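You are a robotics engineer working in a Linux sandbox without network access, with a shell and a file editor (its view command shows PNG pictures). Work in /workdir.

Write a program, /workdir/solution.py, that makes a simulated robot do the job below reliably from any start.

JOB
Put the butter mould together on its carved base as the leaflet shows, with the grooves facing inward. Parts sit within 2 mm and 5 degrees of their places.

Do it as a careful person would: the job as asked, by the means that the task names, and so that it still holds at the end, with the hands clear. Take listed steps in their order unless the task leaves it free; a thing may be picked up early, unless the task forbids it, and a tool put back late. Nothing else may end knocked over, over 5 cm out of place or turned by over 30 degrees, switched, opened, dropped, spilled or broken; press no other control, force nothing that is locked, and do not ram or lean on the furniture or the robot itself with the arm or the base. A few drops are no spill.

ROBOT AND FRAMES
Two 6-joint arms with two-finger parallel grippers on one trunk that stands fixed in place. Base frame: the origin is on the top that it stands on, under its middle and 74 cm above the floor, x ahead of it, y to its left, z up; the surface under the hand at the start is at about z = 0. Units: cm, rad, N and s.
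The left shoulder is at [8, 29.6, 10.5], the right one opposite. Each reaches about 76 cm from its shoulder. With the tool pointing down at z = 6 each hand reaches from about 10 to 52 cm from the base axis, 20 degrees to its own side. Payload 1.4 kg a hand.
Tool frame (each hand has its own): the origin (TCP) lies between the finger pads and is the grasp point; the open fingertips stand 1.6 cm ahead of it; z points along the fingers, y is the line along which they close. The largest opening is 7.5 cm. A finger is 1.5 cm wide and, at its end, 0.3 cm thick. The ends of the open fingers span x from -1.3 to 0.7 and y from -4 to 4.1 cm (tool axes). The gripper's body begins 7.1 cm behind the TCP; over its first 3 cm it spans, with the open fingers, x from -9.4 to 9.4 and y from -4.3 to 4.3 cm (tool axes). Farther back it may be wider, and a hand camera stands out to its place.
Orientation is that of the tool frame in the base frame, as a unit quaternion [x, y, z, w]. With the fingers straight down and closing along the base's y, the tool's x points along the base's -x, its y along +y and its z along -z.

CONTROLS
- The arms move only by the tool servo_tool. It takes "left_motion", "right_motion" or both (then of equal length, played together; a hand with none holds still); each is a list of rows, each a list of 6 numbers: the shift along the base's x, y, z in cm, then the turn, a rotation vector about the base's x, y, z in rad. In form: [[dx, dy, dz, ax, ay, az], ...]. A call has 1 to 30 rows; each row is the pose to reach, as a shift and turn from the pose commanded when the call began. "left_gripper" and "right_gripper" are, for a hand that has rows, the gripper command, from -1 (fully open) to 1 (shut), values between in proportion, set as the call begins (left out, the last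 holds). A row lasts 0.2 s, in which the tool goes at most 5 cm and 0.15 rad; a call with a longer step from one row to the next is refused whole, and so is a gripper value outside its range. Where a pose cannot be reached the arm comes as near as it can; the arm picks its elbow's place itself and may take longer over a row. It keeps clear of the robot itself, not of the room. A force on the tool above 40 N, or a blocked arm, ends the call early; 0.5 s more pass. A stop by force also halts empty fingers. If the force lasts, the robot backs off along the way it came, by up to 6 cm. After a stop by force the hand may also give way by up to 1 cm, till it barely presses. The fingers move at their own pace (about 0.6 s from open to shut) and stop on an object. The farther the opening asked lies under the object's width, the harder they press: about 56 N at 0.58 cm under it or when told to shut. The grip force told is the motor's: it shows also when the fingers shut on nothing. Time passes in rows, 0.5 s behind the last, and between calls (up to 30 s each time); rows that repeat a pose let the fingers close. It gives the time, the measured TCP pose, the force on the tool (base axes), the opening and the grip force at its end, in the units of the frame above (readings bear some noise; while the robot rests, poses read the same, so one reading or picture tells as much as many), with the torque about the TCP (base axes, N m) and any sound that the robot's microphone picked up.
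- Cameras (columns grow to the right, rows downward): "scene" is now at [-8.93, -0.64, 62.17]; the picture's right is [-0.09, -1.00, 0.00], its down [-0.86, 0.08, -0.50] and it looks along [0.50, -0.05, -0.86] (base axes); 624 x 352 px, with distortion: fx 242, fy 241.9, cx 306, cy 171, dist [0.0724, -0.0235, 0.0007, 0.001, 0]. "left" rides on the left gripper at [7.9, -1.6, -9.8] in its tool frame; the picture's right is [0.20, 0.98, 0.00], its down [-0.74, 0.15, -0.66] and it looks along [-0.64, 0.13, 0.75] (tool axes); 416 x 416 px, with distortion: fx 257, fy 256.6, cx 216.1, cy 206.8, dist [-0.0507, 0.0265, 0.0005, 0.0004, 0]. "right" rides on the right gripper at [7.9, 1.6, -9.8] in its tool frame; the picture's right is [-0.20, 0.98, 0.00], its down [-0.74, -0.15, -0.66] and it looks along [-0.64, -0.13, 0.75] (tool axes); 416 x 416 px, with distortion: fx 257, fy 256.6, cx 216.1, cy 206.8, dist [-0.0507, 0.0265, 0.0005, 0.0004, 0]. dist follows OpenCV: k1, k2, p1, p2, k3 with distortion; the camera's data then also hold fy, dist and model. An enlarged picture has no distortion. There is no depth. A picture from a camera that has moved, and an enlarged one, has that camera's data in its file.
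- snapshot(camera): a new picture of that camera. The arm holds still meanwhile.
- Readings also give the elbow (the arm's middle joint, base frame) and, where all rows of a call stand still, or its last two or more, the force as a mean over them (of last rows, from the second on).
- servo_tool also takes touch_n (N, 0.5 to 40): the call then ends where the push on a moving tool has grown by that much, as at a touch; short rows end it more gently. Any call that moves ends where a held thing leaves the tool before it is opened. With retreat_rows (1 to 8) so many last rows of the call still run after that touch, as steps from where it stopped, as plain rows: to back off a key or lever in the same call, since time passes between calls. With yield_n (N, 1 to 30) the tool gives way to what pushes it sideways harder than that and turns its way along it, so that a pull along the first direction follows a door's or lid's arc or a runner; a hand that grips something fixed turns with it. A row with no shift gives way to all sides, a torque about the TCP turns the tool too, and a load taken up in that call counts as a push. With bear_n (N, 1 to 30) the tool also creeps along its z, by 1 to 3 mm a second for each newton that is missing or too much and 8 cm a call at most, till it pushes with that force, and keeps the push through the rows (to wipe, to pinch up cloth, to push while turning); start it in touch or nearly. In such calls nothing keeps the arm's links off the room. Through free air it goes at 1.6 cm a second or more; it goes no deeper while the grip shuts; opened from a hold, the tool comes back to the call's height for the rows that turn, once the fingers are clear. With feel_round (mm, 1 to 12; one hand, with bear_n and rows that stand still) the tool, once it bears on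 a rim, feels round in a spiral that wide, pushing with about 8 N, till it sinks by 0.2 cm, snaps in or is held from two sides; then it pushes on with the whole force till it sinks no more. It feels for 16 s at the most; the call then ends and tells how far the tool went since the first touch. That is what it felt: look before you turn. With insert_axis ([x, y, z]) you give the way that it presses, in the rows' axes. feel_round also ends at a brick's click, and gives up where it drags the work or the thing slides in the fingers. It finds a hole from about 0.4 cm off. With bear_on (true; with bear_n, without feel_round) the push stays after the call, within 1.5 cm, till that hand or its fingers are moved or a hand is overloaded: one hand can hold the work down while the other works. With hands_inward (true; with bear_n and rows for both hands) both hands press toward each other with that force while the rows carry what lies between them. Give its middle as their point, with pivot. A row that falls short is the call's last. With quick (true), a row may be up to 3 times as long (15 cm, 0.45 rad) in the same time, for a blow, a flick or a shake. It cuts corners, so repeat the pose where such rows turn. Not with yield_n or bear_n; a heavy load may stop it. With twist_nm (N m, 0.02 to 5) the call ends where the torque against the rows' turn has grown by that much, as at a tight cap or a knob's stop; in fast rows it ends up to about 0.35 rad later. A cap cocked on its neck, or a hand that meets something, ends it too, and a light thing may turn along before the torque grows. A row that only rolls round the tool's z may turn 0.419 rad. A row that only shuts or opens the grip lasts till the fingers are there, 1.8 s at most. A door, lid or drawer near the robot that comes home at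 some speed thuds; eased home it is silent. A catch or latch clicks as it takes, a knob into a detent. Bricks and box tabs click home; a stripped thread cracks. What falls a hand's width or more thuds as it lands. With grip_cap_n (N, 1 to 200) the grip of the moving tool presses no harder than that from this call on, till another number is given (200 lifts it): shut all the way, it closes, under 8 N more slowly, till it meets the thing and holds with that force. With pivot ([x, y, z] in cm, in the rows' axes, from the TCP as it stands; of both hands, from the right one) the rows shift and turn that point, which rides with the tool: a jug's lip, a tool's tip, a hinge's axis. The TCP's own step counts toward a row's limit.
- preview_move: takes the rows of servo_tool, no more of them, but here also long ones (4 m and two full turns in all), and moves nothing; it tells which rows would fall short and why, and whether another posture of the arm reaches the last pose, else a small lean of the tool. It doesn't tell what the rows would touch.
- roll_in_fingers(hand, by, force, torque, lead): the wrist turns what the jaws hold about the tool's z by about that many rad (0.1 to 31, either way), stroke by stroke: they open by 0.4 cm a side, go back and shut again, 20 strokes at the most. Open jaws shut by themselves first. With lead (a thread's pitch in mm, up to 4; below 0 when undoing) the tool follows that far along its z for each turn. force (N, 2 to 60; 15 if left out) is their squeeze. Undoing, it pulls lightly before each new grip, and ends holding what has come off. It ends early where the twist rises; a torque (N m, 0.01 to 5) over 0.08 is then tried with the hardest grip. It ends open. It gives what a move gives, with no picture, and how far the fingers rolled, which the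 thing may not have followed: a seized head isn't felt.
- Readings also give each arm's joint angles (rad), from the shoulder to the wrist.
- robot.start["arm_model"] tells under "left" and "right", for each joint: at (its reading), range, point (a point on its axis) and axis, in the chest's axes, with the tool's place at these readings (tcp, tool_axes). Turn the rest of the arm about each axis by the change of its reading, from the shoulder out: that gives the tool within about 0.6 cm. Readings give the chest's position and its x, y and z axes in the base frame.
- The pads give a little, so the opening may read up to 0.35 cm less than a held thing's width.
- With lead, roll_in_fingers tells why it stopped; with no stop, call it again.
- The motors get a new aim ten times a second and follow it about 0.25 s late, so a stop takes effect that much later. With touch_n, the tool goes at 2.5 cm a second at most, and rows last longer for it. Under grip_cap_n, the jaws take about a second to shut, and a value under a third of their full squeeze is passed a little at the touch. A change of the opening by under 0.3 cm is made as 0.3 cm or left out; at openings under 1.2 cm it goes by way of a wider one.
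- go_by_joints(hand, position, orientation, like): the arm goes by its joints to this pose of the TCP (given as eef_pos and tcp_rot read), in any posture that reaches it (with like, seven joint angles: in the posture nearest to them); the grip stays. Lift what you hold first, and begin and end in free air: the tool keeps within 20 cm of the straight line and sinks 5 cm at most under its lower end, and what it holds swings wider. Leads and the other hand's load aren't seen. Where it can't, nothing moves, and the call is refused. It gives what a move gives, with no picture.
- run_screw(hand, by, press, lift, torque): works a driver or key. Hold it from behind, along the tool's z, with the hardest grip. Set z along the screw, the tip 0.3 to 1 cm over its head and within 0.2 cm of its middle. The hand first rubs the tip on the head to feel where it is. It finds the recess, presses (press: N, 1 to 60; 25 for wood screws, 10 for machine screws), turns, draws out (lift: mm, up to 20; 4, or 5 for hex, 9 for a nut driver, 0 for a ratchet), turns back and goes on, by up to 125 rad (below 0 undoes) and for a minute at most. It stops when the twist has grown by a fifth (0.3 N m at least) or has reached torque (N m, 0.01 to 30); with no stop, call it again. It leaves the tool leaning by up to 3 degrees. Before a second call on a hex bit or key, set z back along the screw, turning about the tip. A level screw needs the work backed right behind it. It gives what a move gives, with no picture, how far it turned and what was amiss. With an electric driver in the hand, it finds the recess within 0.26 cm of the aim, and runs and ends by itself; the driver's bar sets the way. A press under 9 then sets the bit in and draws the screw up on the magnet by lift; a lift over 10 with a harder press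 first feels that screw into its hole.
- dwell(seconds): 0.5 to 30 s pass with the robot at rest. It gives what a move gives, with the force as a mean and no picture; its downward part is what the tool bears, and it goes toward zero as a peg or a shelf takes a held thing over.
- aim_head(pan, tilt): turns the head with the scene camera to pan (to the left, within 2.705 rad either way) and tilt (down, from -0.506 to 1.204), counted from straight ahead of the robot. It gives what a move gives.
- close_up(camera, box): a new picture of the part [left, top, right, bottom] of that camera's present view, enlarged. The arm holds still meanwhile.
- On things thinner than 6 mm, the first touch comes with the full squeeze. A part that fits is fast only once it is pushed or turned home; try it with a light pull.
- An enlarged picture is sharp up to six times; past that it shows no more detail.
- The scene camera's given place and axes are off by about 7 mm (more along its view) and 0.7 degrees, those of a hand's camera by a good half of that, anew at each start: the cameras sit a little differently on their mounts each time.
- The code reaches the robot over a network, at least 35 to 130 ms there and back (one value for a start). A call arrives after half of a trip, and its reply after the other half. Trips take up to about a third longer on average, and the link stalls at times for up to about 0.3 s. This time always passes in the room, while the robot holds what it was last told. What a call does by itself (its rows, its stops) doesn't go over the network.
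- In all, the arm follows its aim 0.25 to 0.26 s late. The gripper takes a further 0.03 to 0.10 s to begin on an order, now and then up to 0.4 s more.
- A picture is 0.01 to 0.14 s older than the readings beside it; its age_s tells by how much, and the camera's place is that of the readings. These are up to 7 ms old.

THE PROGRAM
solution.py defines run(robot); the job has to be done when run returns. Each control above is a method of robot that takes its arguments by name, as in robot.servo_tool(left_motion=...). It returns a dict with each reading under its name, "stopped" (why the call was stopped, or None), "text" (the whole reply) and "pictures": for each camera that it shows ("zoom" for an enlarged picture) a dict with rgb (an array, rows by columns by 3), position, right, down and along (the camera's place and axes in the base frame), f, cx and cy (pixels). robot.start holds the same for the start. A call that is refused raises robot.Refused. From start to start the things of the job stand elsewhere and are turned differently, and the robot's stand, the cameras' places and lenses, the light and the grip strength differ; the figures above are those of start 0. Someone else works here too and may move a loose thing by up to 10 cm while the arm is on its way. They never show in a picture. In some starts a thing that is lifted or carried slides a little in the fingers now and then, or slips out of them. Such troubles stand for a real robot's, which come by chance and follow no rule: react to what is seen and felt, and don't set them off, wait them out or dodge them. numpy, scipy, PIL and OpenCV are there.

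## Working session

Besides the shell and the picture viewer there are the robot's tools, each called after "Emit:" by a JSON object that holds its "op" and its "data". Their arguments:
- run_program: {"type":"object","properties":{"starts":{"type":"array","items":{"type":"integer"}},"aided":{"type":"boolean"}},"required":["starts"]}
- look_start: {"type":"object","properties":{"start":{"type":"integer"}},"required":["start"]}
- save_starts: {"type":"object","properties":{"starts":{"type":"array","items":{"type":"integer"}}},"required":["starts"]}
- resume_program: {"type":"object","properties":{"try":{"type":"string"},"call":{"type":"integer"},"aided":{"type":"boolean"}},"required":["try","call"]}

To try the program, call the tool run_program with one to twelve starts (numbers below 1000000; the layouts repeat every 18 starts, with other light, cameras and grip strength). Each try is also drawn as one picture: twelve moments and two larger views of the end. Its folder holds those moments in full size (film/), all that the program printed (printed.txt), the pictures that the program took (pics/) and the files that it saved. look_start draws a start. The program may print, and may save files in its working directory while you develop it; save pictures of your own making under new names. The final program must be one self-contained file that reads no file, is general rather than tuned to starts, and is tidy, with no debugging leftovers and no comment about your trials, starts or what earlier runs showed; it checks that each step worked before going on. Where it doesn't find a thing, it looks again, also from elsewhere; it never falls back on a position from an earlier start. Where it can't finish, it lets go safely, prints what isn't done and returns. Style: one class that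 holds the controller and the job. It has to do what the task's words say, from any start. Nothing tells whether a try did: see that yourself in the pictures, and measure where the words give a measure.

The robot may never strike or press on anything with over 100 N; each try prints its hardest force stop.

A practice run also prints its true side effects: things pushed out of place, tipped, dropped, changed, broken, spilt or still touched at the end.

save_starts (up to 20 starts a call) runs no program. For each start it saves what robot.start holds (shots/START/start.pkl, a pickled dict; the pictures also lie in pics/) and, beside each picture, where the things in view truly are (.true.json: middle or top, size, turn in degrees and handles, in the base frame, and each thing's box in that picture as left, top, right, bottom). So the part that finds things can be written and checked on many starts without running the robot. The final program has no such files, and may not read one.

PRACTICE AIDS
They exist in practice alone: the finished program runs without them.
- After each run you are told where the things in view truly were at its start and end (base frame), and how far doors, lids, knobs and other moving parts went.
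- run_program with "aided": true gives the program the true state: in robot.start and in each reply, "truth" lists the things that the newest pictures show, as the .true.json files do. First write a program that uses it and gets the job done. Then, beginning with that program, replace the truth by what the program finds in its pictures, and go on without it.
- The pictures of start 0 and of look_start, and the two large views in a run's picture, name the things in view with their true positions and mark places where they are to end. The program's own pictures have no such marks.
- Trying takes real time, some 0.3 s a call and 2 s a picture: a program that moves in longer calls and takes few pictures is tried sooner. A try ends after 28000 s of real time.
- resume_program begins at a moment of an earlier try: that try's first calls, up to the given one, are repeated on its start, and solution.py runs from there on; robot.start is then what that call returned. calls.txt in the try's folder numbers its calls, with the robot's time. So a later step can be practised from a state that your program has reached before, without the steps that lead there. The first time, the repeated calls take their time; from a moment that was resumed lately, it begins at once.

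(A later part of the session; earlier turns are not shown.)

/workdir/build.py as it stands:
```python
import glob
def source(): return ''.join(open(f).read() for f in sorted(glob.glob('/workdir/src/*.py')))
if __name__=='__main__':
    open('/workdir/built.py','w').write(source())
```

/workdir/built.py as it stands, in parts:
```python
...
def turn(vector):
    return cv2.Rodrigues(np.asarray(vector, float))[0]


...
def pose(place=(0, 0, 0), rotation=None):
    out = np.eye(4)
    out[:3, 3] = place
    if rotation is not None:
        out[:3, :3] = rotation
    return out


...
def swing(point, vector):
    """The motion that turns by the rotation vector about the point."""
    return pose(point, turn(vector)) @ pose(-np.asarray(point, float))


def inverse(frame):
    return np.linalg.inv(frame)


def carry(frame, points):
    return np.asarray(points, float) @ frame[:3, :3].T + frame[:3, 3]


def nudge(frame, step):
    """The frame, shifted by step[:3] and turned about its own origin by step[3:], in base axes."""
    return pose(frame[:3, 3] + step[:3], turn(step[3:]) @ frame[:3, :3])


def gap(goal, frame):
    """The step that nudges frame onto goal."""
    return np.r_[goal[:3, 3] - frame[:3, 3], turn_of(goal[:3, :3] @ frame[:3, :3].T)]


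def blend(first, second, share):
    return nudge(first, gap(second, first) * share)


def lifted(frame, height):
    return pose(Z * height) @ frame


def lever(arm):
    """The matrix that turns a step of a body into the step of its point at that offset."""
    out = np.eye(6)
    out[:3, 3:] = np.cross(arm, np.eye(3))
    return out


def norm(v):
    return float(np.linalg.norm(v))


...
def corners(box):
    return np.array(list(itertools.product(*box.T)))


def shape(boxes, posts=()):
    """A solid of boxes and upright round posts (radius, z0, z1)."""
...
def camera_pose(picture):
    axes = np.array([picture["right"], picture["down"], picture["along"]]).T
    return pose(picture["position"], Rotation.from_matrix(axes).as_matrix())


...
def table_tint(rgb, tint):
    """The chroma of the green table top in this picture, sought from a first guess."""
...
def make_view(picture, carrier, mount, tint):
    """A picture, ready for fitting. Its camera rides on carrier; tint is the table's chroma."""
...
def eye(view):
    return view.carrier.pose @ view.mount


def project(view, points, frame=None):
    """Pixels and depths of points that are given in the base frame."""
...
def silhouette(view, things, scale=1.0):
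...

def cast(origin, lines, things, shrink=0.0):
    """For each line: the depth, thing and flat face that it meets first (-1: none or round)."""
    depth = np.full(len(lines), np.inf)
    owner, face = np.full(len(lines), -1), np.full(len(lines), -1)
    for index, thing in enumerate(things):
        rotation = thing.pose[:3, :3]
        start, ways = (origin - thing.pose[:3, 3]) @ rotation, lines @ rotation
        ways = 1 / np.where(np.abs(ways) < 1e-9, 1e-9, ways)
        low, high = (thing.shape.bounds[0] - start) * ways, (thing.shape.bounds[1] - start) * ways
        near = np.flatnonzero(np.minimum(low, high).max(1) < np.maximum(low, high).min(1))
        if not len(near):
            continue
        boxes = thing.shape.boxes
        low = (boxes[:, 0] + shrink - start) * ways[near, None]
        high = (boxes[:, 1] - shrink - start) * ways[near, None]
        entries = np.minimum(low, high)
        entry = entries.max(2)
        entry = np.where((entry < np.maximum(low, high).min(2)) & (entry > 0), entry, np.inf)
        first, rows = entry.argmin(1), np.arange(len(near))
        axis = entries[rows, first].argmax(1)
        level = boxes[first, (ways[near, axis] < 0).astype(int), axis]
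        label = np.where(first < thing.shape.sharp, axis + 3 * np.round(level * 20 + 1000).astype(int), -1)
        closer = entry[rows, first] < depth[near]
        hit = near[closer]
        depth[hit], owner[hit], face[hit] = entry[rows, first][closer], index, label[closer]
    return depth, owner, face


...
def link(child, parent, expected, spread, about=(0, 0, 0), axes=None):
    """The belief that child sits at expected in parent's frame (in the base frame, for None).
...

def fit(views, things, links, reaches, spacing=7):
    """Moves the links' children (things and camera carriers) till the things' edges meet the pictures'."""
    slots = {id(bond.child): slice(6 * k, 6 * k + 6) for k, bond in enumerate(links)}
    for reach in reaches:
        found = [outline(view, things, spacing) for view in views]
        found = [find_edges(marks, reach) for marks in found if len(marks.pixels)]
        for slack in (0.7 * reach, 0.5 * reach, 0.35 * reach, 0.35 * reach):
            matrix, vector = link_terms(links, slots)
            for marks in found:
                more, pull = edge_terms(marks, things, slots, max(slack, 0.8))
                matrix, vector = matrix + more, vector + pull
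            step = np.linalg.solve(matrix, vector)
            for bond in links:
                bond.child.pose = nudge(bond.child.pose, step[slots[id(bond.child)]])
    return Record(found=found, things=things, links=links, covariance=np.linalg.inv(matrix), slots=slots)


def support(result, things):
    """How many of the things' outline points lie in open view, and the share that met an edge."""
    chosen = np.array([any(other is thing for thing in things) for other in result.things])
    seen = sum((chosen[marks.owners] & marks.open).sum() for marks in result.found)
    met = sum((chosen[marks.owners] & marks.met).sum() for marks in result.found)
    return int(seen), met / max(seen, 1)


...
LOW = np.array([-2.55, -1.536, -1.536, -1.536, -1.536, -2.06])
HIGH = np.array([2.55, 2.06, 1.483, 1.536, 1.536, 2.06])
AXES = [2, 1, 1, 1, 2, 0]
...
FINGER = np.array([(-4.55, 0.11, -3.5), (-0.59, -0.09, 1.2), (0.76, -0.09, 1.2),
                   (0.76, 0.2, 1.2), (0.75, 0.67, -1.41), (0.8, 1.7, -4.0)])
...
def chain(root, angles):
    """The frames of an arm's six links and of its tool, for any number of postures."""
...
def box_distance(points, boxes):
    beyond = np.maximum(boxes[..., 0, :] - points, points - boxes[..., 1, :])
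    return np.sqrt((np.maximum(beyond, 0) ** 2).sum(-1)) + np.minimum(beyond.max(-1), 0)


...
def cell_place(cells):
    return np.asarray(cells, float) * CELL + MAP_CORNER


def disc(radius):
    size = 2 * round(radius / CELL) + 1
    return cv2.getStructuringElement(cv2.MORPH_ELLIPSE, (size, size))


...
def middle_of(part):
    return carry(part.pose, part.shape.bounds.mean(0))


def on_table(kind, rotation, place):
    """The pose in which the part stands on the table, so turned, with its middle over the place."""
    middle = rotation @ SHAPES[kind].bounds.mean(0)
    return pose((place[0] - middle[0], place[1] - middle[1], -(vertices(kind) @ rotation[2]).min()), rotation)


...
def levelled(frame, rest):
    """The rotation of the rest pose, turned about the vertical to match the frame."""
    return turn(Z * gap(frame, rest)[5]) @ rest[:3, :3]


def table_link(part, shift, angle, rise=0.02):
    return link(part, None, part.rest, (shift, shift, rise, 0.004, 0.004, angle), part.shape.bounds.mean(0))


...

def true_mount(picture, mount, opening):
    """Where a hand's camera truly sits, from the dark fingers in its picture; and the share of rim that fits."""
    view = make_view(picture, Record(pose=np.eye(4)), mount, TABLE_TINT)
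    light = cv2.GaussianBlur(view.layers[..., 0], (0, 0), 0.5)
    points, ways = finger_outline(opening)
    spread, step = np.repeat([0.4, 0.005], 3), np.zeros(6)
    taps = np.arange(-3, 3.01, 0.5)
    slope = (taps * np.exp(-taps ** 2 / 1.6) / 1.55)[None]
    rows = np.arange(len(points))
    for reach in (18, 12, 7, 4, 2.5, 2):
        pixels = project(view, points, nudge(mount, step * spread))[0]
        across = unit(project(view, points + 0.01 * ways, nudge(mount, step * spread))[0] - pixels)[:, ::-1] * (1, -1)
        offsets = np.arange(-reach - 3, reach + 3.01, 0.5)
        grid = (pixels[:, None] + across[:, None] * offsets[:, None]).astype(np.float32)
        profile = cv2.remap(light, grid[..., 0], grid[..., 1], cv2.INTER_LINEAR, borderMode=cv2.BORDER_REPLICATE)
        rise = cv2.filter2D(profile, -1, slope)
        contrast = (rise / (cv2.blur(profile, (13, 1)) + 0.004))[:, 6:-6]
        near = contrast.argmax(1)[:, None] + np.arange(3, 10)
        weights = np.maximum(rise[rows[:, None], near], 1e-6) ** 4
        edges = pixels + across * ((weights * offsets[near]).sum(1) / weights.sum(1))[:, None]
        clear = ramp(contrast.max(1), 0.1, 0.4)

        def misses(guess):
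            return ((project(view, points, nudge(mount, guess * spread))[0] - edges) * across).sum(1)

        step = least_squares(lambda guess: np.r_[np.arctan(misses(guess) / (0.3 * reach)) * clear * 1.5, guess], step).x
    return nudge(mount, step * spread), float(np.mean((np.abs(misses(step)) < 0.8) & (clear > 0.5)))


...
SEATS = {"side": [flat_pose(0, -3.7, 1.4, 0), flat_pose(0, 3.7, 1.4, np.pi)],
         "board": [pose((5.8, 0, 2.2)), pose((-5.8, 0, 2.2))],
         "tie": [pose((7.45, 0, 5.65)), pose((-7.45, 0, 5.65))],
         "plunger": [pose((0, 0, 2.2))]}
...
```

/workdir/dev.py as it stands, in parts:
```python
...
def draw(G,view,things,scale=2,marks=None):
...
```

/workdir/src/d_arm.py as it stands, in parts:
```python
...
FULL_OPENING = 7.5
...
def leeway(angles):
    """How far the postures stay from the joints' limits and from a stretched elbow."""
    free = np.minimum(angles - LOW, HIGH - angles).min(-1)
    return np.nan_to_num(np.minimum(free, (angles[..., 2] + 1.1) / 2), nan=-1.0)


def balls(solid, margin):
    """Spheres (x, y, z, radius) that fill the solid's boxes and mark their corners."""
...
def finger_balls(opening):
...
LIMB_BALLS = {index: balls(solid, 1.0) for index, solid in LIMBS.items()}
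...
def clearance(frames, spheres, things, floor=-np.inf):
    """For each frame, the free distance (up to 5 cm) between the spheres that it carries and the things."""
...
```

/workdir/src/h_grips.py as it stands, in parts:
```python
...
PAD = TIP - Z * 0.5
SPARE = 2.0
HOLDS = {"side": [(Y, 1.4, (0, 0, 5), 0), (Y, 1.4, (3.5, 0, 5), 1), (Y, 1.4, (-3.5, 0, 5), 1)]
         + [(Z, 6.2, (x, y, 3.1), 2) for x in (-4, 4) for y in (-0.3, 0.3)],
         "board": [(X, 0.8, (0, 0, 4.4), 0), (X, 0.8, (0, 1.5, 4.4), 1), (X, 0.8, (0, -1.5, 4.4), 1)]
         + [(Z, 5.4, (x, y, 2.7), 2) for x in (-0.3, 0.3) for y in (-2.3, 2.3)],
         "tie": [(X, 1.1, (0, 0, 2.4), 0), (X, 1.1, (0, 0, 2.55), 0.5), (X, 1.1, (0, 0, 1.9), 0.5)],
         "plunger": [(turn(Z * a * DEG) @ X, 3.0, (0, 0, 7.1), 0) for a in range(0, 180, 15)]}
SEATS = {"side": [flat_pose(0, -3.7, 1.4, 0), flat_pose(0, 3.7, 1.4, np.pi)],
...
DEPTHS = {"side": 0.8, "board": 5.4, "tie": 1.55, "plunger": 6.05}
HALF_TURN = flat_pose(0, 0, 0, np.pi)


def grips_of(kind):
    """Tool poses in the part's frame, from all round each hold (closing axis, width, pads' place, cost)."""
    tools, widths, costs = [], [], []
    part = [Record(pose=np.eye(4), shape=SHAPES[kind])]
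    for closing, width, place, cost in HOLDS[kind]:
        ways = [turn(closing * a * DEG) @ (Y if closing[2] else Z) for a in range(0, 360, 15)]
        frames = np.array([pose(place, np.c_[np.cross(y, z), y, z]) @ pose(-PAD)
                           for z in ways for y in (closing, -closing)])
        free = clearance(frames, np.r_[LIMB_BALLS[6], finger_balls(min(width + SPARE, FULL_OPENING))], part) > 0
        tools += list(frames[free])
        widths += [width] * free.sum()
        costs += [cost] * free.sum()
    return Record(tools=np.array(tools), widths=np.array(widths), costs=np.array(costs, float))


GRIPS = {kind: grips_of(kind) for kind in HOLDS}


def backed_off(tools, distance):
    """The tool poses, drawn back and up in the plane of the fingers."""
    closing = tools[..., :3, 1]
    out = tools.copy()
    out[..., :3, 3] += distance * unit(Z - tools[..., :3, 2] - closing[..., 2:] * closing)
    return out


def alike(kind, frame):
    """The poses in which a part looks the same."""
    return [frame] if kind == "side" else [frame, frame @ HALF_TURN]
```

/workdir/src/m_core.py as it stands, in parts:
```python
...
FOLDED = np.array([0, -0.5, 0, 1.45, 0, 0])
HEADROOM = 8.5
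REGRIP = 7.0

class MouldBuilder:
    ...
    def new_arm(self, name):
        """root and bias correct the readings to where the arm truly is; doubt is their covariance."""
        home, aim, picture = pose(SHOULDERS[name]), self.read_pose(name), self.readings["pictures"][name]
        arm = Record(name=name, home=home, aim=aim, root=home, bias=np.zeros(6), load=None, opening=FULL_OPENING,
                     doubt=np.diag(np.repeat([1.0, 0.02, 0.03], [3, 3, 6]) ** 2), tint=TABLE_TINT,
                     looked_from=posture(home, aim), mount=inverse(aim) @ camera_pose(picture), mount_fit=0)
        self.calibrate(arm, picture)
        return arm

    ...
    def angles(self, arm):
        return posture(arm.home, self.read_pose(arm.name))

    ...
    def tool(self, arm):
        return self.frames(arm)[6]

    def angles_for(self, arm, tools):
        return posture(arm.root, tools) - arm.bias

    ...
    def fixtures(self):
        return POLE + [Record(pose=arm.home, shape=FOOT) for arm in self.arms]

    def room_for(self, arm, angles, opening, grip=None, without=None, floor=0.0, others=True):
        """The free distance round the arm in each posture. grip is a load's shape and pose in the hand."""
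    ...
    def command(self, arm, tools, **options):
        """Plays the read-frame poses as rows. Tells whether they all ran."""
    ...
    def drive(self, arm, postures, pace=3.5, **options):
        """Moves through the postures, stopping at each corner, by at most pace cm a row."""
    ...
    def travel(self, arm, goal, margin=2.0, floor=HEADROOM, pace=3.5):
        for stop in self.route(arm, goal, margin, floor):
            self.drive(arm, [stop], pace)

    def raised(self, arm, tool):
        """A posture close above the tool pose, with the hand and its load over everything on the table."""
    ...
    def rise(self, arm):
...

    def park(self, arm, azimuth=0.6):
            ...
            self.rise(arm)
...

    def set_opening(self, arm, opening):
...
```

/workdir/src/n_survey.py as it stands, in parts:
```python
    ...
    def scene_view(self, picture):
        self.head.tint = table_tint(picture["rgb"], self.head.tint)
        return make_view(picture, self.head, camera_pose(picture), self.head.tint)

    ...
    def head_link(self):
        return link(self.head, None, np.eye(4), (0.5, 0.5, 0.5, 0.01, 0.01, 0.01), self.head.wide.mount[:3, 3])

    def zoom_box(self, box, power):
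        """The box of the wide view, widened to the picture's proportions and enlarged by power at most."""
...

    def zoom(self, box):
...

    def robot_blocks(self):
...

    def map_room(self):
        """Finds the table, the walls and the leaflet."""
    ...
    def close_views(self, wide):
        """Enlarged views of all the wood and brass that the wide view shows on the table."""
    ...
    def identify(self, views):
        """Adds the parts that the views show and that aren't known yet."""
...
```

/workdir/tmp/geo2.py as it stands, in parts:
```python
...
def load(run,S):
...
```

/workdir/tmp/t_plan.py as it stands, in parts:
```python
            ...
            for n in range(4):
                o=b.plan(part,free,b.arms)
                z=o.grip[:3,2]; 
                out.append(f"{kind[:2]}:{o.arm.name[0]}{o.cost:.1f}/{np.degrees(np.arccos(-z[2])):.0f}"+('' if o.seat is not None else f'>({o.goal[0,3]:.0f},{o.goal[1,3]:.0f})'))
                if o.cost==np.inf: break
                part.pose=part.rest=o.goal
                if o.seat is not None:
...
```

```bash
cd /workdir && python3 - <<'E'
p='/workdir/src/h_grips.py'; s=open(p).read()
s=s.replace('''"tie": [(X, 1.1, (0, 0, 2.4), 0), (X, 1.1, (0, 0, 2.55), 0.5), (X, 1.1, (0, 0, 1.9), 0.5)],''',
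'''"tie": [(X, 1.1, (0, 0, 2.35), 0), (X, 1.1, (0, 0, 2.55), 0.5)] + [(X, 1.1, (0, y, 1.9), 1) for y in (-3.6, 0, 3.6)],''')
s=s.replace("for a in range(0, 360, 15)]\n        frames","for a in range(0, 360, 10)]\n        frames")
s=s.replace("HALF_TURN =","TWISTS = (0, 20, -20, 40, -40, 55, -55)\nHALF_TURN =")
open(p,'w').write(s)
p='/workdir/src/d_arm.py'; s=open(p).read()
s=s.replace("(angles[..., 2] + 1.1) / 2","(angles[..., 2] + 1.2) / 2")
open(p,'w').write(s)
E
cat > src/o_plan.py <<'E'

    # ------------------------------------------------------------ planning

    def named(self, kind):
        return [part for part in self.parts if part.kind == kind]

    def base(self):
        return self.named("base")[0]

    def effort(self, arm, stations, margin):
        """What it costs to pass through these sets of tool poses: more when slanted or near the joints' limits."""
        free = leeway(self.angles_for(arm, np.array(stations))).min(0)
        return np.where(free > margin, 60 * np.maximum(0.25 - free, 0) ** 2, np.inf) + 2 * (1 + stations[0][..., 2, 2])

    def access(self, arm, tools, openings, lift, without, margin):
        """What it costs to stand in each tool pose, to back off from it and to rise from it by lift."""
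        stations = [tools, backed_off(tools, HOVER), lifted(tools, lift)]
        costs = self.effort(arm, stations, margin)
        for opening, station in itertools.product(np.unique(openings), stations):
            chosen = np.flatnonzero(np.isfinite(costs) & (openings == opening))
            if len(chosen):
                free = self.room_for(arm, self.angles_for(arm, station[chosen]), opening, without=without, others=False)
                costs[chosen] += np.where(free > 0, 0.5 * np.maximum(1 - free, 0), np.inf)
        return costs

    def ways_to_take(self, arm, part, margin):
        """For each grip, the best tool pose and opening. Closing askew on a thin part turns it into line."""
        grips = GRIPS[part.kind]
        ways = Record(grips=grips, costs=np.full(len(grips.costs), np.inf), tools=grips.tools.copy(), openings=grips.widths + 0)
        others = [other for other in self.parts if other is not part] + self.room + self.fixtures()
        for twist in TWISTS:
            frames = np.array([swing(place, Z * twist * DEG) for place in carry(part.pose, grips.pads)]) @ part.pose
            tools = frames @ grips.tools
            openings = np.minimum(grips.widths + SPARE + abs(twist) / 12, FULL_OPENING)
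            costs = self.access(arm, tools, openings, 2.0, None if twist else part, margin) + grips.costs
            if twist:
                free = (grips.widths < 2) & (clearance(frames, balls(part.shape, 0), others) > 0.5)
                costs += np.where(free, 3 + abs(twist) / 15, np.inf)
            better = costs < ways.costs
            ways.costs[better], ways.tools[better], ways.openings[better] = costs[better], tools[better], openings[better]
        return ways

    def seat_costs(self, arm, part, seats, grips, margin):
        """The cost of setting the part into each of the seats with each of the grips."""
        slant = 1 + grips.tools[:, 2, 2]
        own = np.where(slant < 0.55, 8 * slant + 2 * grips.costs, np.inf)
        return np.array([own + self.access(arm, lifted(self.base().pose @ seat, DROPS[part.kind]) @ grips.tools,
                                           grips.widths + 0.8, DEPTHS[part.kind] + 0.5, part, margin) for seat in seats])

    def resting_places(self, part):
        """Poses on bare table, where the part can be put down to be taken in another way."""
        cells = np.argwhere(cv2.erode(self.bare, disc(norm(part.shape.bounds[1, :2]) + 1)))[:, ::-1]
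        places = cell_place(self.chance.permutation(cells))
        reach = np.min([np.linalg.norm(places - arm.root[:2, 3], axis=1) for arm in self.arms], 0)
        rests = [Z * 0] + ([] if part.rest[2, 2] > 0.9 else ON_END.get(part.kind, []))
        frames = np.array([on_table(part.kind, turn(Z * self.chance.uniform(0, 7)) @ turn(rests[k % len(rests)]), place)
                           for k, place in enumerate(places[(reach > 16) & (reach < 55) & (places[:, 0] > 8)][:600])])
        others = self.room + self.fixtures() + [other for other in self.parts if other is not part]
        return frames[clearance(frames.reshape(-1, 4, 4), balls(part.shape, 0), others) > 4][:300].reshape(-1, 4, 4)

    def rest_costs(self, arm, places, grips, margin):
        """The cost of each grip at each resting place, with only the table in the way."""
        costs = np.full((len(places), len(grips.tools)), np.inf)
        spheres = np.r_[LIMB_BALLS[6], finger_balls(4)]
        stances = np.unique(places[:, 2].round(2), axis=0, return_inverse=True)[1].ravel()
        for stance in set(stances):
            rows = np.flatnonzero(stances == stance)
            free = np.flatnonzero(clearance(places[rows[0]] @ grips.tools, spheres, [], 0) > 0.1)
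            tools = places[rows, None] @ grips.tools[free]
            costs[np.ix_(rows, free)] = self.effort(arm, [tools, lifted(tools, 4)], margin) + grips.costs[free]
        return costs + 0.02 * np.linalg.norm(places[:, :3, 3] - self.base().pose[:3, 3], axis=1)[:, None]

    def onward_costs(self, part, seats, places):
        """For each resting place, the cost of bringing the part on to a seat, by way of more such places if need be."""
        grips = GRIPS[part.kind]
        resting = np.hstack([self.rest_costs(arm, places, grips, 0.12) for arm in self.arms])
        holding = np.hstack([self.seat_costs(arm, part, seats, grips, 0.08).min(0) for arm in self.arms])
        for _ in range(3):
            onward = (resting + holding).min(1)
            holding = np.minimum(holding, (resting + onward[:, None]).min(0, initial=np.inf) + REGRIP)
        return onward

    def plan(self, part, seats, arms, margin):
        """The best way to bring the part to one of the seats or, failing that, to a resting place."""
        seats, turned = zip(*[(seat, same) for seat in seats for same in alike(part.kind, seat)])
        choices = []
        for arm in arms:
            if arm.load is part:
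                grip = Record(tools=inverse(part.in_hand)[None], widths=np.array([part.gripped]), costs=np.zeros(1))
                choices.append((arm, Record(grips=grip, costs=[0], tools=[self.tool(arm)], openings=[part.gripped])))
            else:
                choices.append((arm, self.ways_to_take(arm, part, margin)))

        def best(arm, ways, costs, goals, labels):
            row, grip = np.unravel_index((costs + ways.costs).argmin(), costs.shape)
            return Record(cost=costs[row, grip] + ways.costs[grip], arm=arm, tool=ways.tools[grip], row=row,
                          opening=ways.openings[grip], grip=ways.grips.tools[grip], width=ways.grips.widths[grip],
                          goal=goals[row], seat=labels[row])

        options = [best(arm, ways, self.seat_costs(arm, part, turned, ways.grips, margin), turned, seats)
                   for arm, ways in choices]
        places = self.resting_places(part) if min(option.cost for option in options) > REGRIP else []
        if len(places):
            onward = self.onward_costs(part, turned, places)[:, None] + REGRIP
            for arm, ways in choices:
                costs = self.rest_costs(arm, places, ways.grips, margin) + onward
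                for _ in range(30):
                    option = best(arm, ways, costs, places, [None] * len(places))
                    if self.access(arm, (option.goal @ option.grip)[None], [option.width + 1], 4, part, margin)[0] < np.inf:
                        options.append(option)
                        break
                    costs[option.row] = np.inf
        return min(options, key=lambda option: option.cost)
E
python3 - <<'E'
p='/workdir/src/h_grips.py'; s=open(p).read()
s=s.replace('''    return Record(tools=np.array(tools), widths=np.array(widths), costs=np.array(costs, float))''',
'''    tools = np.array(tools)
    return Record(tools=tools, pads=(tools @ pose(PAD))[:, :3, 3], widths=np.array(widths), costs=np.array(costs, float))''')
s=s.replace("SPARE = 2.0\n","SPARE = 2.0\nHOVER = 3.5\n")
s=s.replace("TWISTS =",'DROPS = {"side": 0, "board": 0, "tie": 0.25, "plunger": 0}\nON_END = {"side": [Y * np.pi / 2, -Y * np.pi / 2], "board": [X * np.pi / 2, -X * np.pi / 2]}\nTWISTS =')
open(p,'w').write(s)
p='/workdir/src/o_plan.py'; s=open(p).read()
s=s.replace("[option.width + 1], 4","np.array([option.width + 1]), 4")
open(p,'w').write(s)
p='/workdir/tmp/t_plan.py'; s=open(p).read()
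s=s.replace("o=b.plan(part,free,b.arms)","o=b.plan(part,free,b.arms,.07); tw=np.degrees(gap(o.tool,part.pose@o.grip)[5])")
s=s.replace("+('' if o.seat is not None","+(f'~{tw:.0f}' if abs(tw)>1 else '')+('' if o.seat is not None")
s=s.replace("part.pose=part.rest=o.goal","part.pose=part.rest=o.goal if o.seat is None else b.base().pose@o.goal")
open(p,'w').write(s)
E
python3 tmp/t_plan.py
```

```text
{'side': 304, 'board': 458, 'tie': 328, 'plunger': 526}
0 3.5 si:r0.0/0 si:r0.2/10 bo:r0.8/0 bo:r0.6/10 ti:r0.9/0 ti:r15.5/40~-20>(18,-18) ti:r1.0/10 pl:r0.7/20
1 2.7 si:l0.7/20 si:l8.4/30>(40,50) si:l0.0/0 bo:l0.2/10 bo:l0.2/10 ti:l0.5/0 ti:l0.6/0 pl:l2.6/30
2 2.8 si:r0.1/0 si:r0.0/0 bo:r0.2/10 bo:r0.8/10 ti:r0.7/10 ti:r7.3/20~-20 pl:r0.7/20
3 3.3 si:r0.1/0 si:r0.2/10 bo:r0.2/10 bo:r1.8/20 ti:linf/180~99 ti:r9.8/50>(29,-4) ti:r0.5/0 pl:r0.7/20
4 2.8 si:r0.0/0 si:r0.0/0 bo:r0.2/10 bo:r0.7/20 ti:r0.5/0 ti:r9.2/40>(38,-42) ti:r0.6/0 pl:r0.7/20
5 2.8 si:r0.5/10 si:r1.1/0 bo:r0.2/10 bo:r1.6/30 ti:r15.7/50~40>(52,-27) ti:r0.7/10 ti:r2.9/20 pl:l2.9/40
6 3.4 si:r0.3/10 si:r6.3/0~40 bo:r0.4/10 bo:r0.7/0 ti:r0.6/0 ti:r17.6/10~55>(38,-19) ti:r0.9/0 pl:l0.7/20
7 3.4 si:l0.8/20 si:l9.6/40>(18,12) si:l0.2/10 bo:l1.0/10 bo:l9.4/50 ti:l0.7/10 ti:linf/180~33 pl:l0.7/20
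8 3.5 si:r0.2/10 si:r6.2/10~40 bo:r0.7/10 bo:r12.7/10>(36,-6) bo:l9.5/50~20 ti:r0.7/10 ti:linf/180~-84 pl:r0.7/20
9 3.4 si:r0.4/0 si:r1.4/20 bo:r0.2/10 bo:r0.7/20 ti:r2.7/20 ti:r1.5/10 pl:r0.7/20
10 3.1 si:r0.0/0 si:r0.0/0 bo:r0.2/10 bo:r0.2/10 ti:r0.9/0 ti:r3.4/20 pl:r0.7/20
11 3.5 si:r0.0/0 si:r0.2/10 bo:r0.2/10 bo:r6.0/30~-20 ti:r0.7/10 ti:r9.2/40>(24,-15) ti:r0.7/10 pl:r0.7/20
12 2.8 si:l0.2/10 si:l9.0/30>(31,40) si:l0.2/10 bo:l0.2/10 bo:l0.8/20 ti:l0.7/10 ti:l2.9/20 pl:l2.8/40
13 2.9 si:r0.0/0 si:r0.0/0 bo:r0.4/10 bo:r7.2/30~-20 ti:r4.1/30 ti:r1.4/10 pl:r0.7/20
14 3.3 si:r0.2/10 si:r0.3/10 bo:r0.6/10 bo:r10.9/20>(26,-22) bo:l3.0/40 ti:r3.0/20 ti:linf/180~-66 pl:r0.7/20
15 3.1 si:r0.0/0 si:r0.2/10 bo:r0.2/10 bo:r0.4/10 ti:r14.2/50~20>(30,-26) ti:r0.7/10 ti:r4.0/30 pl:r0.7/20
16 2.5 si:l0.7/20 si:l9.1/30>(29,44) si:l0.2/10 bo:l0.2/10 bo:l0.7/20 ti:l2.1/10 ti:l2.7/20 pl:l1.6/30
17 2.9 si:r0.2/10 si:r6.5/20~-40 bo:r0.9/10 bo:r11.5/40>(27,-6) bo:l2.9/40 ti:r3.6/20 ti:linf/180~-68 pl:r0.7/20
```

```bash
cd /workdir && python3 - <<'E'
p='/workdir/src/h_grips.py'; s=open(p).read()
s=s.replace('''[(X, 1.1, (0, 0, 2.35), 0), (X, 1.1, (0, 0, 2.55), 0.5)] + [(X, 1.1, (0, y, 1.9), 1) for y in (-3.6, 0, 3.6)],''',
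'''[(X, 1.1, (0, 0, z), 0) for z in (2.35, 2.55, 2.7)] + [(X, 1.1, (0, y, 1.9), 1) for y in (-3.8, 0, 3.8)],''')
a=s.index("def grips_of"); b=s.index("GRIPS = {")
s=s[:a]+'''def grips_of(kind):
    """Tool poses in the part's frame, from all round each hold (closing axis, width, pads' place, cost)."""
    tools, widths, costs = [], [], []
    part = Record(pose=np.eye(4), shape=SHAPES[kind])
    pad = np.array([(x, 0, z, 1) for x in np.linspace(-0.55, 0.7, 6) for z in TIP[2] - np.arange(0.05, 1.2, 0.1)])
    for closing, width, place, cost in HOLDS[kind]:
        ways = [turn(closing * a * DEG) @ (Y if closing[2] else Z) for a in np.arange(0, 360, 7.5)]
        frames = np.array([pose(place, np.c_[np.cross(y, z), y, z]) @ pose(-PAD)
                           for z in ways for y in (closing, -closing)])
        spheres = np.r_[LIMB_BALLS[6], finger_balls(min(width + SPARE, FULL_OPENING))]
        touching = (box_distance((pad @ frames.transpose(0, 2, 1))[..., None, :3], part.shape.boxes).min(2) < 0).mean(1)
        usable = (clearance(frames, spheres, [part]) > 0) & (touching > 0.27)
        tools += list(frames[usable])
        widths += [width] * usable.sum()
        costs += list(cost + 0.5 * (1 - touching[usable]))
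    tools = np.array(tools)
    return Record(tools=tools, pads=(tools @ pose(PAD))[:, :3, 3], widths=np.array(widths), costs=np.array(costs))


'''+s[b:]
s=s.replace("for a in range(0, 180, 15)]","for a in range(0, 180, 20)]")
open(p,'w').write(s)
E
python3 tmp/t_plan.py
```

```text
{'side': 406, 'board': 614, 'tie': 530, 'plunger': 522}
0 3.7 si:r0.0/0 si:r0.1/7 bo:r0.6/7 bo:r0.4/15 ti:r1.5/8 ti:r10.6/45~-40 pl:r0.5/15
1 3.4 si:l0.9/22 si:l8.4/30>(40,50) si:l0.0/0 bo:l0.1/7 bo:l0.1/7 ti:l1.1/0 ti:l1.2/7 pl:l2.5/38
2 3.3 si:r0.1/0 si:r0.0/0 bo:r0.1/7 bo:r0.8/15 ti:r1.1/8 ti:r6.7/23~-20 pl:r0.7/15
3 3.6 si:r0.1/0 si:r0.1/8 bo:r0.2/7 bo:r1.6/22 ti:r12.7/45>(42,-30) ti:r1.1/0 ti:r5.9/45 pl:r0.9/15
4 3.6 si:r0.0/0 si:r0.0/0 bo:r0.1/7 bo:r0.5/15 ti:r1.1/8 ti:r10.0/38>(38,-42) ti:r1.1/7 pl:r0.6/15
5 3.0 si:r0.6/15 si:r0.8/8 bo:r0.4/15 bo:r1.6/30 ti:r11.4/45~40 ti:r2.2/23 pl:l3.5/45
6 3.7 si:r0.1/7 si:r6.3/0~40 bo:r0.4/7 bo:r0.7/8 ti:r1.2/0 ti:r10.2/22~-55 pl:l0.9/23
7 4.2 si:l0.9/22 si:l9.2/38>(18,12) si:l0.1/8 bo:l1.1/15 bo:r7.3/52 ti:l1.2/7 ti:r7.4/52 pl:l0.6/15
8 4.7 si:r0.3/7 si:r6.3/15~40 bo:r0.7/8 bo:r12.9/15>(36,-6) bo:l8.7/52 ti:r1.2/8 ti:r14.4/23>(39,-3) ti:l6.5/52 pl:r0.9/22
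9 4.1 si:r0.4/0 si:r1.4/22 bo:r0.4/15 bo:r0.4/15 ti:r2.1/15 ti:r1.3/8 pl:r0.9/15
10 3.6 si:r0.0/0 si:r0.0/0 bo:r0.2/7 bo:r0.2/7 ti:r1.5/0 ti:r2.5/23 pl:r0.9/22
11 3.4 si:r0.0/0 si:r0.2/8 bo:r0.1/7 bo:r6.0/30~-20 ti:r1.1/7 ti:r4.0/38 pl:r0.4/15
12 3.2 si:l0.4/15 si:l8.9/30>(31,40) si:l0.1/8 bo:l0.2/7 bo:l0.9/22 ti:l1.1/8 ti:l2.2/23 pl:l2.5/38
13 3.2 si:r0.0/0 si:r0.0/0 bo:r0.5/7 bo:r5.7/22 ti:r3.4/30 ti:r1.9/8 pl:r0.7/15
14 4.6 si:r0.1/7 si:r0.1/8 bo:r0.5/7 bo:r11.5/22>(26,-22) bo:l3.5/38 ti:r2.4/22 ti:r13.4/45>(25,-12) ti:l8.9/38~-20 pl:r0.5/15
15 3.3 si:r0.0/0 si:r0.1/7 bo:r0.4/15 bo:r0.4/15 ti:r7.0/52 ti:r3.3/30 pl:r0.4/15
16 3.0 si:l0.6/15 si:l9.1/30>(29,44) si:l0.1/8 bo:l0.4/15 bo:l0.8/15 ti:l1.8/7 ti:l2.1/15 pl:l1.6/30
17 4.1 si:r0.2/7 si:r5.3/23~20 bo:r0.9/7 bo:r11.5/38>(27,-6) bo:l2.9/38 ti:r2.6/23 ti:r16.1/45>(35,-1) ti:l3.9/38 pl:r0.9/22
```

```bash
cd /workdir && python3 - <<'E'
p='/workdir/src/c_vision.py'; s=open(p).read()
s=s.replace('''def cast(origin, lines''','''def veil(view, things):
    """Marks as hidden what lies within the things' silhouettes and looks like neither wood nor table."""
    dark = view.layers[..., 0] < 0.35 * np.median(view.layers[..., 0])
    foreign = (view.wood < 0.5) & (dark | (np.hypot(view.red, view.yellow) > 0.14))
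    inside = cv2.dilate(silhouette(view, things), np.ones((7, 7))) > 0
    view.grey = view.grey | (cv2.morphologyEx((inside & foreign).astype(np.uint8), cv2.MORPH_OPEN, np.ones((3, 3))) > 0)
    view.layers[..., 3] = view.grey
    return view


def cast(origin, lines''')
s=s.replace('''def fit(views, things''','''def turn_to_match(view, things, held, limit):
    """Turns the camera's carrier by up to limit, till the things' silhouettes lie best on the wood in the picture."""
    scale = 0.25
    pad = int(limit * view.focal[0] * scale) + 1
    canvas = Record(**{**vars(view), "centre": view.centre + pad / scale, "size": view.size + 2 * pad / scale})
    evidence = np.where(view.grey | (silhouette(view, held) > 0), 0, 2 * view.wood - 1).astype(np.float32)
    evidence = cv2.resize(evidence, None, fx=scale, fy=scale, interpolation=cv2.INTER_AREA)
    score = cv2.matchTemplate(silhouette(canvas, things, scale).astype(np.float32), evidence, cv2.TM_CCORR)
    shifts = np.dstack(np.meshgrid(*(np.arange(n) - pad for n in score.shape[::-1])))
    score -= 0.1 * np.abs(score).max() * (shifts ** 2).sum(2) / pad ** 2
    x, y = shifts.reshape(-1, 2)[score.argmax()] / scale / view.focal
    frame = eye(view)
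    view.carrier.pose = swing(frame[:3, 3], frame[:3, :3] @ (-y, x, 0)) @ view.carrier.pose


def fit(views, things''')
open(p,'w').write(s)
p='/workdir/src/g_hand.py'; s=open(p).read()
s=s.replace('''def true_mount(''','''def hand_shape(opening):
    finger = np.r_[FINGER, corners(np.array([(-9.3, 0, -7), (0.8, 2.3, -5.6)]))] + Y * opening / 2
    return Record(hulls=[finger, finger * (1, -1, 1), corners(np.array([(-9.4, -5, -9), (1, 5, -6)]))])


def true_mount(''')
open(p,'w').write(s)
p='/workdir/src/n_survey.py'; s=open(p).read()
s=s.replace('''        return make_view(picture, self.head, camera_pose(picture), self.head.tint)''','''        return veil(make_view(picture, self.head, camera_pose(picture), self.head.tint), self.robot_blocks())''')
s=s.replace('''        return link(self.head, None, np.eye(4), (0.5, 0.5, 0.5, 0.01, 0.01, 0.01), self.head.wide.mount[:3, 3])''',
'''        return link(self.head, None, self.head.pose, (0.5, 0.5, 0.5, 0.01, 0.01, 0.01), self.head.wide.mount[:3, 3])''')
s+='''
    def survey(self):
        for arm in self.arms:
            self.park(arm)
        if self.table is None:
            self.map_room()
        views = self.close_views(self.head.wide)
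        self.identify(views)
        fit(views, self.parts, [self.head_link()] + [table_link(part, 1, 0.1) for part in self.parts], (3, 2, 2), 4)
        for part in self.parts:
            part.pose = part.rest = on_table(part.kind, levelled(part.pose, part.rest), middle_of(part))
'''
open(p,'w').write(s)
p='/workdir/src/m_core.py'; s=open(p).read()
s=s.replace("np.repeat([1.0, 0.02, 0.03], [3, 3, 6])","np.repeat([1.2, 0.02, 0.03], [3, 3, 6])")
open(p,'w').write(s)
E
cat > src/p_look.py <<'E'

    # ------------------------------------------------------------ the hand cameras

    def hand_view(self, arm):
        picture = self.robot.snapshot(camera=arm.name)["pictures"][arm.name]
        arm.tint = table_tint(picture["rgb"], arm.tint)
        hand = Record(pose=self.tool(arm))
        return veil(make_view(picture, hand, arm.mount, arm.tint), [Record(pose=hand.pose, shape=hand_shape(self.width(arm)))])

    def mould_view(self):
        spots = project(self.head.wide, carry(self.base().pose, corners(np.array([(-9.8, -6.4, 0), (9.8, 6.4, 11)]))))[0]
        return self.zoom(self.zoom_box(np.r_[spots.min(0), spots.max(0)], 5))

    def sensitivity(self, arm):
        """How the tool moves with the arm's root and with each joint's bias."""
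        frames = self.frames(arm)
        place = frames[6, :3, 3]
        joints = [np.r_[np.cross(frame[:3, axis], place - frame[:3, 3]), frame[:3, axis]] for frame, axis in zip(frames, AXES)]
        return np.c_[lever(place - arm.root[:3, 3]), np.transpose(joints)]

    def correct(self, arm, tool, covariance):
        """Shares the gap between the arm's model and the tool as seen among the root and the joints."""
        slope = self.sensitivity(arm)
        expected = slope @ arm.doubt @ slope.T
        gain = arm.doubt @ slope.T @ np.linalg.inv(expected)
        for _ in range(3):
            step = gain @ gap(tool, self.tool(arm))
            arm.root, arm.bias = nudge(arm.root, step[:6]), arm.bias + step[6:]
        arm.doubt = arm.doubt - gain @ (expected - covariance) @ gain.T

    def part_link(self, part, arm, hand):
        if part is arm.load:
            spin = 0.05 if part.kind == "plunger" else 0.008
            return link(part, hand, part.in_hand, (0.3, 0.05, 0.3, 0.008, 0.05, spin), carry(inverse(part.in_hand), PAD))
        if part.seat is not None:
            return link(part, self.base(), part.rest, (0.08, 0.08, 0.05, 0.015, 0.015, 0.015))
        return table_link(part, 0.15 if part.kind == "base" else 0.3, 0.01 if part.kind == "base" else 0.03)

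    def look(self, arm, subject, scene=False):
        """Measures the hand and its load against the subject. Tells whether the pictures bore the model out."""
        moved = min(norm(self.angles(arm) - arm.looked_from), 1.0)
        arm.doubt = arm.doubt + np.diag(np.repeat([0.03 + 0.1 * moved, 0.0005, 0.002 + 0.005 * moved], [3, 3, 6]) ** 2)
        arm.looked_from = self.angles(arm)
        views = [self.hand_view(arm)] + ([self.mould_view()] if scene else [])
        hand, slope = views[0].carrier, self.sensitivity(arm)
        spread = slope @ arm.doubt @ slope.T
        bodies = self.parts + [hand, self.head]
        before = [body.pose for body in bodies]
        blur = np.sqrt(np.trace(spread[:3, :3]) / 15 ** 2 + np.trace(spread[3:, 3:]))
        for rough in (False, True)[int(blur > 0.035):]:
            links = [link(hand, None, hand.pose, spread)] + [self.part_link(part, arm, hand) for part in self.parts]
            if rough:
                held = [arm.load] if arm.load else []
                turn_to_match(views[0], [part for part in self.parts if part is not arm.load], held, 2 * blur + 0.05)
                for part in held:
                    part.pose = hand.pose @ part.in_hand
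            result = fit(views, self.parts, links + [self.head_link()] * scene, (14, 9, 5, 3, 2) if rough else (7, 4, 2.5, 2))
            seen, share = support(result, subject)
            self.note(arm, result, subject, rough)
            if seen > 15 and share > 0.5:
                self.correct(arm, hand.pose, result.covariance[:6, :6])
                self.accept(arm, result)
                return True
            for body, frame in zip(bodies, before):
                body.pose = frame
        return False

    def note(self, *_):
        pass

    def accept(self, arm, result):
        """Takes the fitted poses as what is expected from now on."""
        for part in self.parts:
            if part is arm.load:
                part.in_hand = inverse(self.tool(arm)) @ part.pose
            elif part.seat is not None:
                part.rest = inverse(self.base().pose) @ part.pose
            else:
                part.rest = on_table(part.kind, levelled(part.pose, part.rest), middle_of(part))
E
cat > src/q_job.py <<'E'

    # ------------------------------------------------------------ handling

    def glide(self, arm, goal, pace=1.0, **options):
        """Moves the tool to the goal in a straight line."""
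        start = self.tool(arm)
        step = gap(goal, start)
        count = int(max(norm(step[:3]), norm(step[3:]) * 20) / pace) + 2
        angles = self.angles_for(arm, np.array([blend(start, goal, (k + 1) / count) for k in range(count)]))
        if leeway(angles).min() < 0:
            raise RuntimeError(f"out of the {arm.name} arm's reach")
        return self.command(arm, chain(arm.home, angles)[:, 6], **options)

    def settle(self, arm, goal, size=1.0):
        """Works the joints to and fro round the goal, less and less, so that their friction lets them come to it."""
        angles = self.angles_for(arm, goal)
        rows = [angles + size * SHAKE * (1 - k / 8) * (-1) ** k for k in range(8) for _ in range(2)] + [angles]
        self.command(arm, chain(arm.home, np.clip(rows, LOW, HIGH))[:, 6])

    def take(self, part, seats, arms):
        choice = self.plan(part, seats, arms, 0.07)
        arm = choice.arm
        for other in self.arms:
            if other is not arm:
                self.park(other)
        self.rise(arm)
        self.travel(arm, self.raised(arm, choice.tool))
        if not self.look(arm, [part]):
            raise RuntimeError(f"the {part.kind} is not where it was")
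        choice = self.plan(part, seats, [arm], 0.04)
        in_part = inverse(part.pose) @ choice.tool
        self.set_opening(arm, choice.opening)
        self.travel(arm, self.angles_for(arm, backed_off(choice.tool, HOVER)), 1.0, 0.0, 2.0)
        if not self.look(arm, [part]):
            raise RuntimeError(f"the {part.kind} is not where it was")
        self.glide(arm, backed_off(part.pose @ in_part, HOVER - 1))
        self.glide(arm, part.pose @ in_part)
        self.settle(arm, part.pose @ in_part)
        self.trace('at grip', arm, part.pose @ in_part)
        self.set_opening(arm, 0)
        if abs(self.width(arm) - choice.width + 0.1) > 0.35:
            raise RuntimeError(f"the fingers missed the {part.kind}")
        arm.load, part.gripped, part.in_hand = part, self.width(arm), inverse(choice.grip)
        self.glide(arm, lifted(self.tool(arm), 2))
        self.look(arm, [part])
        return arm

    def trace(self, *_):
        pass

    def release(self, arm, spare):
        part, arm.load = arm.load, None
        self.set_opening(arm, part.gripped + spare)
        self.glide(arm, backed_off(self.tool(arm), HOVER))

    def put_down(self, arm, place):
        part = arm.load
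        self.travel(arm, self.raised(arm, place @ inverse(part.in_hand)))
        self.look(arm, [part])
        self.travel(arm, self.angles_for(arm, lifted(place, 2.5) @ inverse(part.in_hand)), 1.0, 0.0, 2.0)
        self.glide(arm, lifted(place, -0.4) @ inverse(part.in_hand), 0.5)
        part.pose = part.rest = on_table(part.kind, place[:3, :3], middle_of(part))
        self.release(arm, SPARE)
        self.look(arm, [part])

    def insert(self, arm, seat, goal):
        part, base = arm.load, self.base()
        depth = DEPTHS[part.kind]

        def tool_at(height):
            return lifted(base.pose @ goal, height) @ inverse(part.in_hand)

        self.travel(arm, self.raised(arm, tool_at(depth + 1)))
        self.look(arm, [base])
        self.travel(arm, self.angles_for(arm, tool_at(depth + 1)), 0.8, 0.0, 2.0)
        self.look(arm, [base, part], True)
        for attempt in range(5):
            self.settle(arm, tool_at(depth + 0.3))
            self.trace('hover', arm, tool_at(depth + 0.3))
            self.look(arm, [base, part], True)
            self.trace('hover seen', arm, tool_at(depth + 0.3))
            angles = self.angles_for(arm, np.array([tool_at(h) for h in np.linspace(depth + 0.3, depth - 0.7, 20)]))
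            angles += SHAKE * 0.8 * np.array([(-1) ** (k // 2) for k in range(20)])[:, None]
            self.command(arm, chain(arm.home, np.r_[angles, [self.angles_for(arm, tool_at(depth - 0.7))]])[:, 6])
            self.trace('entered', arm, tool_at(depth - 0.7))
            if gap(self.tool(arm), tool_at(depth))[2] < -0.35:
                break
            self.look(arm, [base, part], True)
            self.trace('blocked seen', arm, tool_at(depth))
        else:
            raise RuntimeError(f"the {part.kind} does not go in")
        self.glide(arm, tool_at(DROPS[part.kind] - 0.15), 0.4)
        self.trace('down', arm, tool_at(0))
        self.look(arm, [base, part], True)
        self.trace('down seen', arm, tool_at(0))
        part.seat, part.rest, part.pose = seat, goal, base.pose @ goal
        self.release(arm, 0.9)
        self.look(arm, [base, part], True)

    def free_seats(self, kind):
        return [seat for seat in SEATS[kind] if not any(part.seat is seat for part in self.parts)]

    def add_part(self, kind):
        loose = [part for part in self.named(kind) if part.seat is None]
        seats = self.free_seats(kind)
        if len(loose) == 2:
            costs = np.array([[self.plan(part, [seat], self.arms, 0.07).cost for seat in seats] for part in loose])
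            costs = np.minimum(costs, 100)
            index, seat = np.unravel_index((costs + 0.9 * costs[::-1, ::-1]).argmin(), (2, 2))
            loose, seats = [loose[index]], [seats[seat]]
        arm = self.take(loose[0], seats, self.arms)
        choice = self.plan(arm.load, seats, [arm], 0.02)
        self.rise(arm)
        if choice.seat is None:
            self.put_down(arm, choice.goal)
        else:
            self.insert(arm, choice.seat, choice.goal)

    def build(self):
        for arm in self.arms:
            self.drive(arm, [FOLDED + np.eye(6)[0] * self.angles(arm)[0]])
        self.survey()
        for kind in SEATS:
            while self.free_seats(kind):
                self.add_part(kind)
        for arm in self.arms:
            self.park(arm)
E
sed -i 's/^REGRIP = 7.0/REGRIP = 7.0\nSHAKE = np.array([0.012, 0.012, -0.012, 0.02, -0.02, 0.02])/' src/m_core.py
cat > harness.py <<'E'
"""Development wrapper: logs calls, draws overlays."""
import sys,pickle,time,traceback,os
sys.path.insert(0,'/workdir')
import numpy as np, cv2
import built
from built import *
from dev import draw
np.set_printoptions(precision=2,suppress=True,linewidth=170)
G=vars(built)
class Log:
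    def __init__(s,r): s.r=r; s.start=r.start; s.Refused=r.Refused; s.log=[('start',{},r.start)]
    def __getattr__(s,n):
        def f(**kw):
            x=getattr(s.r,n)(**kw); s.log.append((n,kw,x)); return x
        return f
def fmt(g): return '['+' '.join(f'{v*10:.1f}' for v in g[:3])+' | '+' '.join(f'{np.degrees(v):.2f}' for v in g[3:])+']'
class Dev(MouldBuilder):
    out=None; count=0; folder='.'
    def say(s,*a):
        if s.out is None: s.out=open(s.folder+'/dev.txt','w')
        n=s.robot.i-1 if hasattr(type(s.robot),'replay') else len(s.robot.log)-1
        print(n,f"{s.readings['time']:.0f}s",*a,file=s.out,flush=True)
    def note(s,arm,result,subject,rough):
        s.count+=1
        hand=result.links[0]
        txt=f"  look{s.count} {arm.name[0]} rough={int(rough)} hand{fmt(gap(hand.child.pose,hand.expected))} st={hand.strain:.1f} "
        txt+=' '.join(f"{p.kind}:{support(result,[p])[0]},{support(result,[p])[1]:.2f}" for p in s.parts if support(result,[p])[0]>10)
        if arm.load is not None: txt+=' load'+fmt(gap(inverse(hand.child.pose)@arm.load.pose@pose(carry(inverse(arm.load.in_hand),PAD)),arm.load.in_hand@pose(carry(inverse(arm.load.in_hand),PAD))))
        s.say(txt)
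        ims=[draw(G,m.view,None,2 if m.view.size[0]==416 else 832/352*.6,m) for m in result.found]
        if ims:
            h=max(i.shape[0] for i in ims)
            cv2.imwrite(f'{s.folder}/look{s.count:03d}.jpg',np.hstack([np.pad(i,((0,h-i.shape[0]),(0,0),(0,0))) for i in ims])[...,::-1])
    def trace(s,what,arm,goal):
        g=gap(s.tool(arm),goal)
        if arm.load is not None:
            g=gap(arm.load.pose,goal@arm.load.in_hand); R=s.base().pose[:3,:3]; g=np.r_[g[:3]@R,g[3:]@R]
        s.say(what,fmt(g),'F',s.readings[arm.name+'_force'],'w',s.width(arm))
    def plan(s,part,seats,arms,margin):
        o=super().plan(part,seats,arms,margin)
        s.say(f"plan {part.kind} at {part.pose[:2,3]} n={len(seats)} {o.arm.name} cost {o.cost:.1f} slant {np.degrees(np.arccos(np.clip(-o.grip[2,2],-1,1))):.0f} twist {np.degrees(gap(o.tool,part.pose@o.grip)[5]):.0f} pad {carry(o.grip,PAD)} ->",'seat' if o.seat is not None else 'rest',o.goal[:3,3])
        return o
    def release(s,arm,spare):
        super().release(arm,spare)
    def insert(s,arm,seat,goal):
        part=arm.load
        try: return super().insert(arm,seat,goal)
        finally: s.say('seated:',' '.join(p.kind+fmt(min((gap(p.rest,q) for q in alike(p.kind,p.seat)),key=norm)) for p in s.parts if p.seat is not None))
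def go(robot,cls=Dev,job='build'):
    r=Log(robot); b=cls(r); t=time.time(); c=time.process_time()
    try: getattr(b,job)()
    except Exception: b.say(traceback.format_exc()); print(traceback.format_exc()[-400:])
    print('calls',len(r.log),'real',round(time.time()-t),'cpu',round(time.process_time()-c),'seated',sum(p.seat is not None for p in b.parts))
    pickle.dump(r.log,open('log.pkl','wb'))
E
cat > solution.py <<'E'
import sys
sys.path.insert(0,'/workdir')
import harness
def run(robot): harness.go(robot)
E
python3 build.py && python3 -c "import harness"
```

```text
(no output)
```

Emit:
{"op": "run_program", "data": {"starts": [10]}}

```text
start 10: the program ran to its end; ended at 87 s after 56 calls; force stops 0; side effects: none; picture: runs/010_start10/film.png
truly, at the start (base frame, cm): carved mould base middle [31.8, -18.2, 1.1], turned -116.0 degrees; grooved mould side middle [12.1, -10.0, 3.1], turned -76.0 degrees; mould end board middle [48.6, -21.0, 2.7], turned -77.0 degrees; brass tie middle [45.5, -8.0, 1.3], turned -149.0 degrees; grooved mould side middle [14.6, 2.4, 3.1], turned -29.0 degrees; mould end board middle [41.5, -30.1, 2.7], turned -4.0 degrees; brass tie middle [56.5, -15.4, 1.3], turned 174.0 degrees; butter plunger middle [21.9, 15.8, 4.2], turned 86.0 degrees; butter mould leaflet middle [53.2, 11.2, 13.3], turned -46.0 degrees; coarse salt crock middle [14.1, 52.3, 6.0], turned -30.0 degrees
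truly, at the end (base frame, cm): carved mould base middle [31.8, -18.2, 1.1], turned -116.0 degrees; grooved mould side middle [28.5, -16.6, 4.5], turned -116.0 degrees; mould end board middle [48.6, -21.0, 2.7], turned -77.0 degrees; brass tie middle [45.5, -8.0, 1.3], turned -149.0 degrees; grooved mould side middle [15.0, 2.3, 3.1], turned -30.0 degrees; mould end board middle [41.5, -30.1, 2.7], turned -4.0 degrees; brass tie middle [56.5, -15.4, 1.3], turned 174.0 degrees; butter plunger middle [21.9, 15.8, 4.2], turned 86.0 degrees; coarse salt crock middle [14.1, 52.3, 6.0], turned -30.0 degrees; butter mould leaflet middle [53.2, 11.2, 13.3], turned -46.0 degrees
t.py", line 1018, in travel
    self.drive(arm, [stop], pace)
    ~~~~~~~~~~^^^^^^^^^^^^^^^^^^^
  File "/workdir/built.py", line 976, in drive
    if not self.command(arm, part, **options):
           ~~~~~~~~~~~~^^^^^^^^^^^^^^^^^^^^^^
  File "/workdir/built.py", line 960, in command
    raise RuntimeError(f"the {kind} slipped out of the fingers")
RuntimeError: the side slipped out of the fingers

calls 57 real 109 cpu 16 seated 1
```

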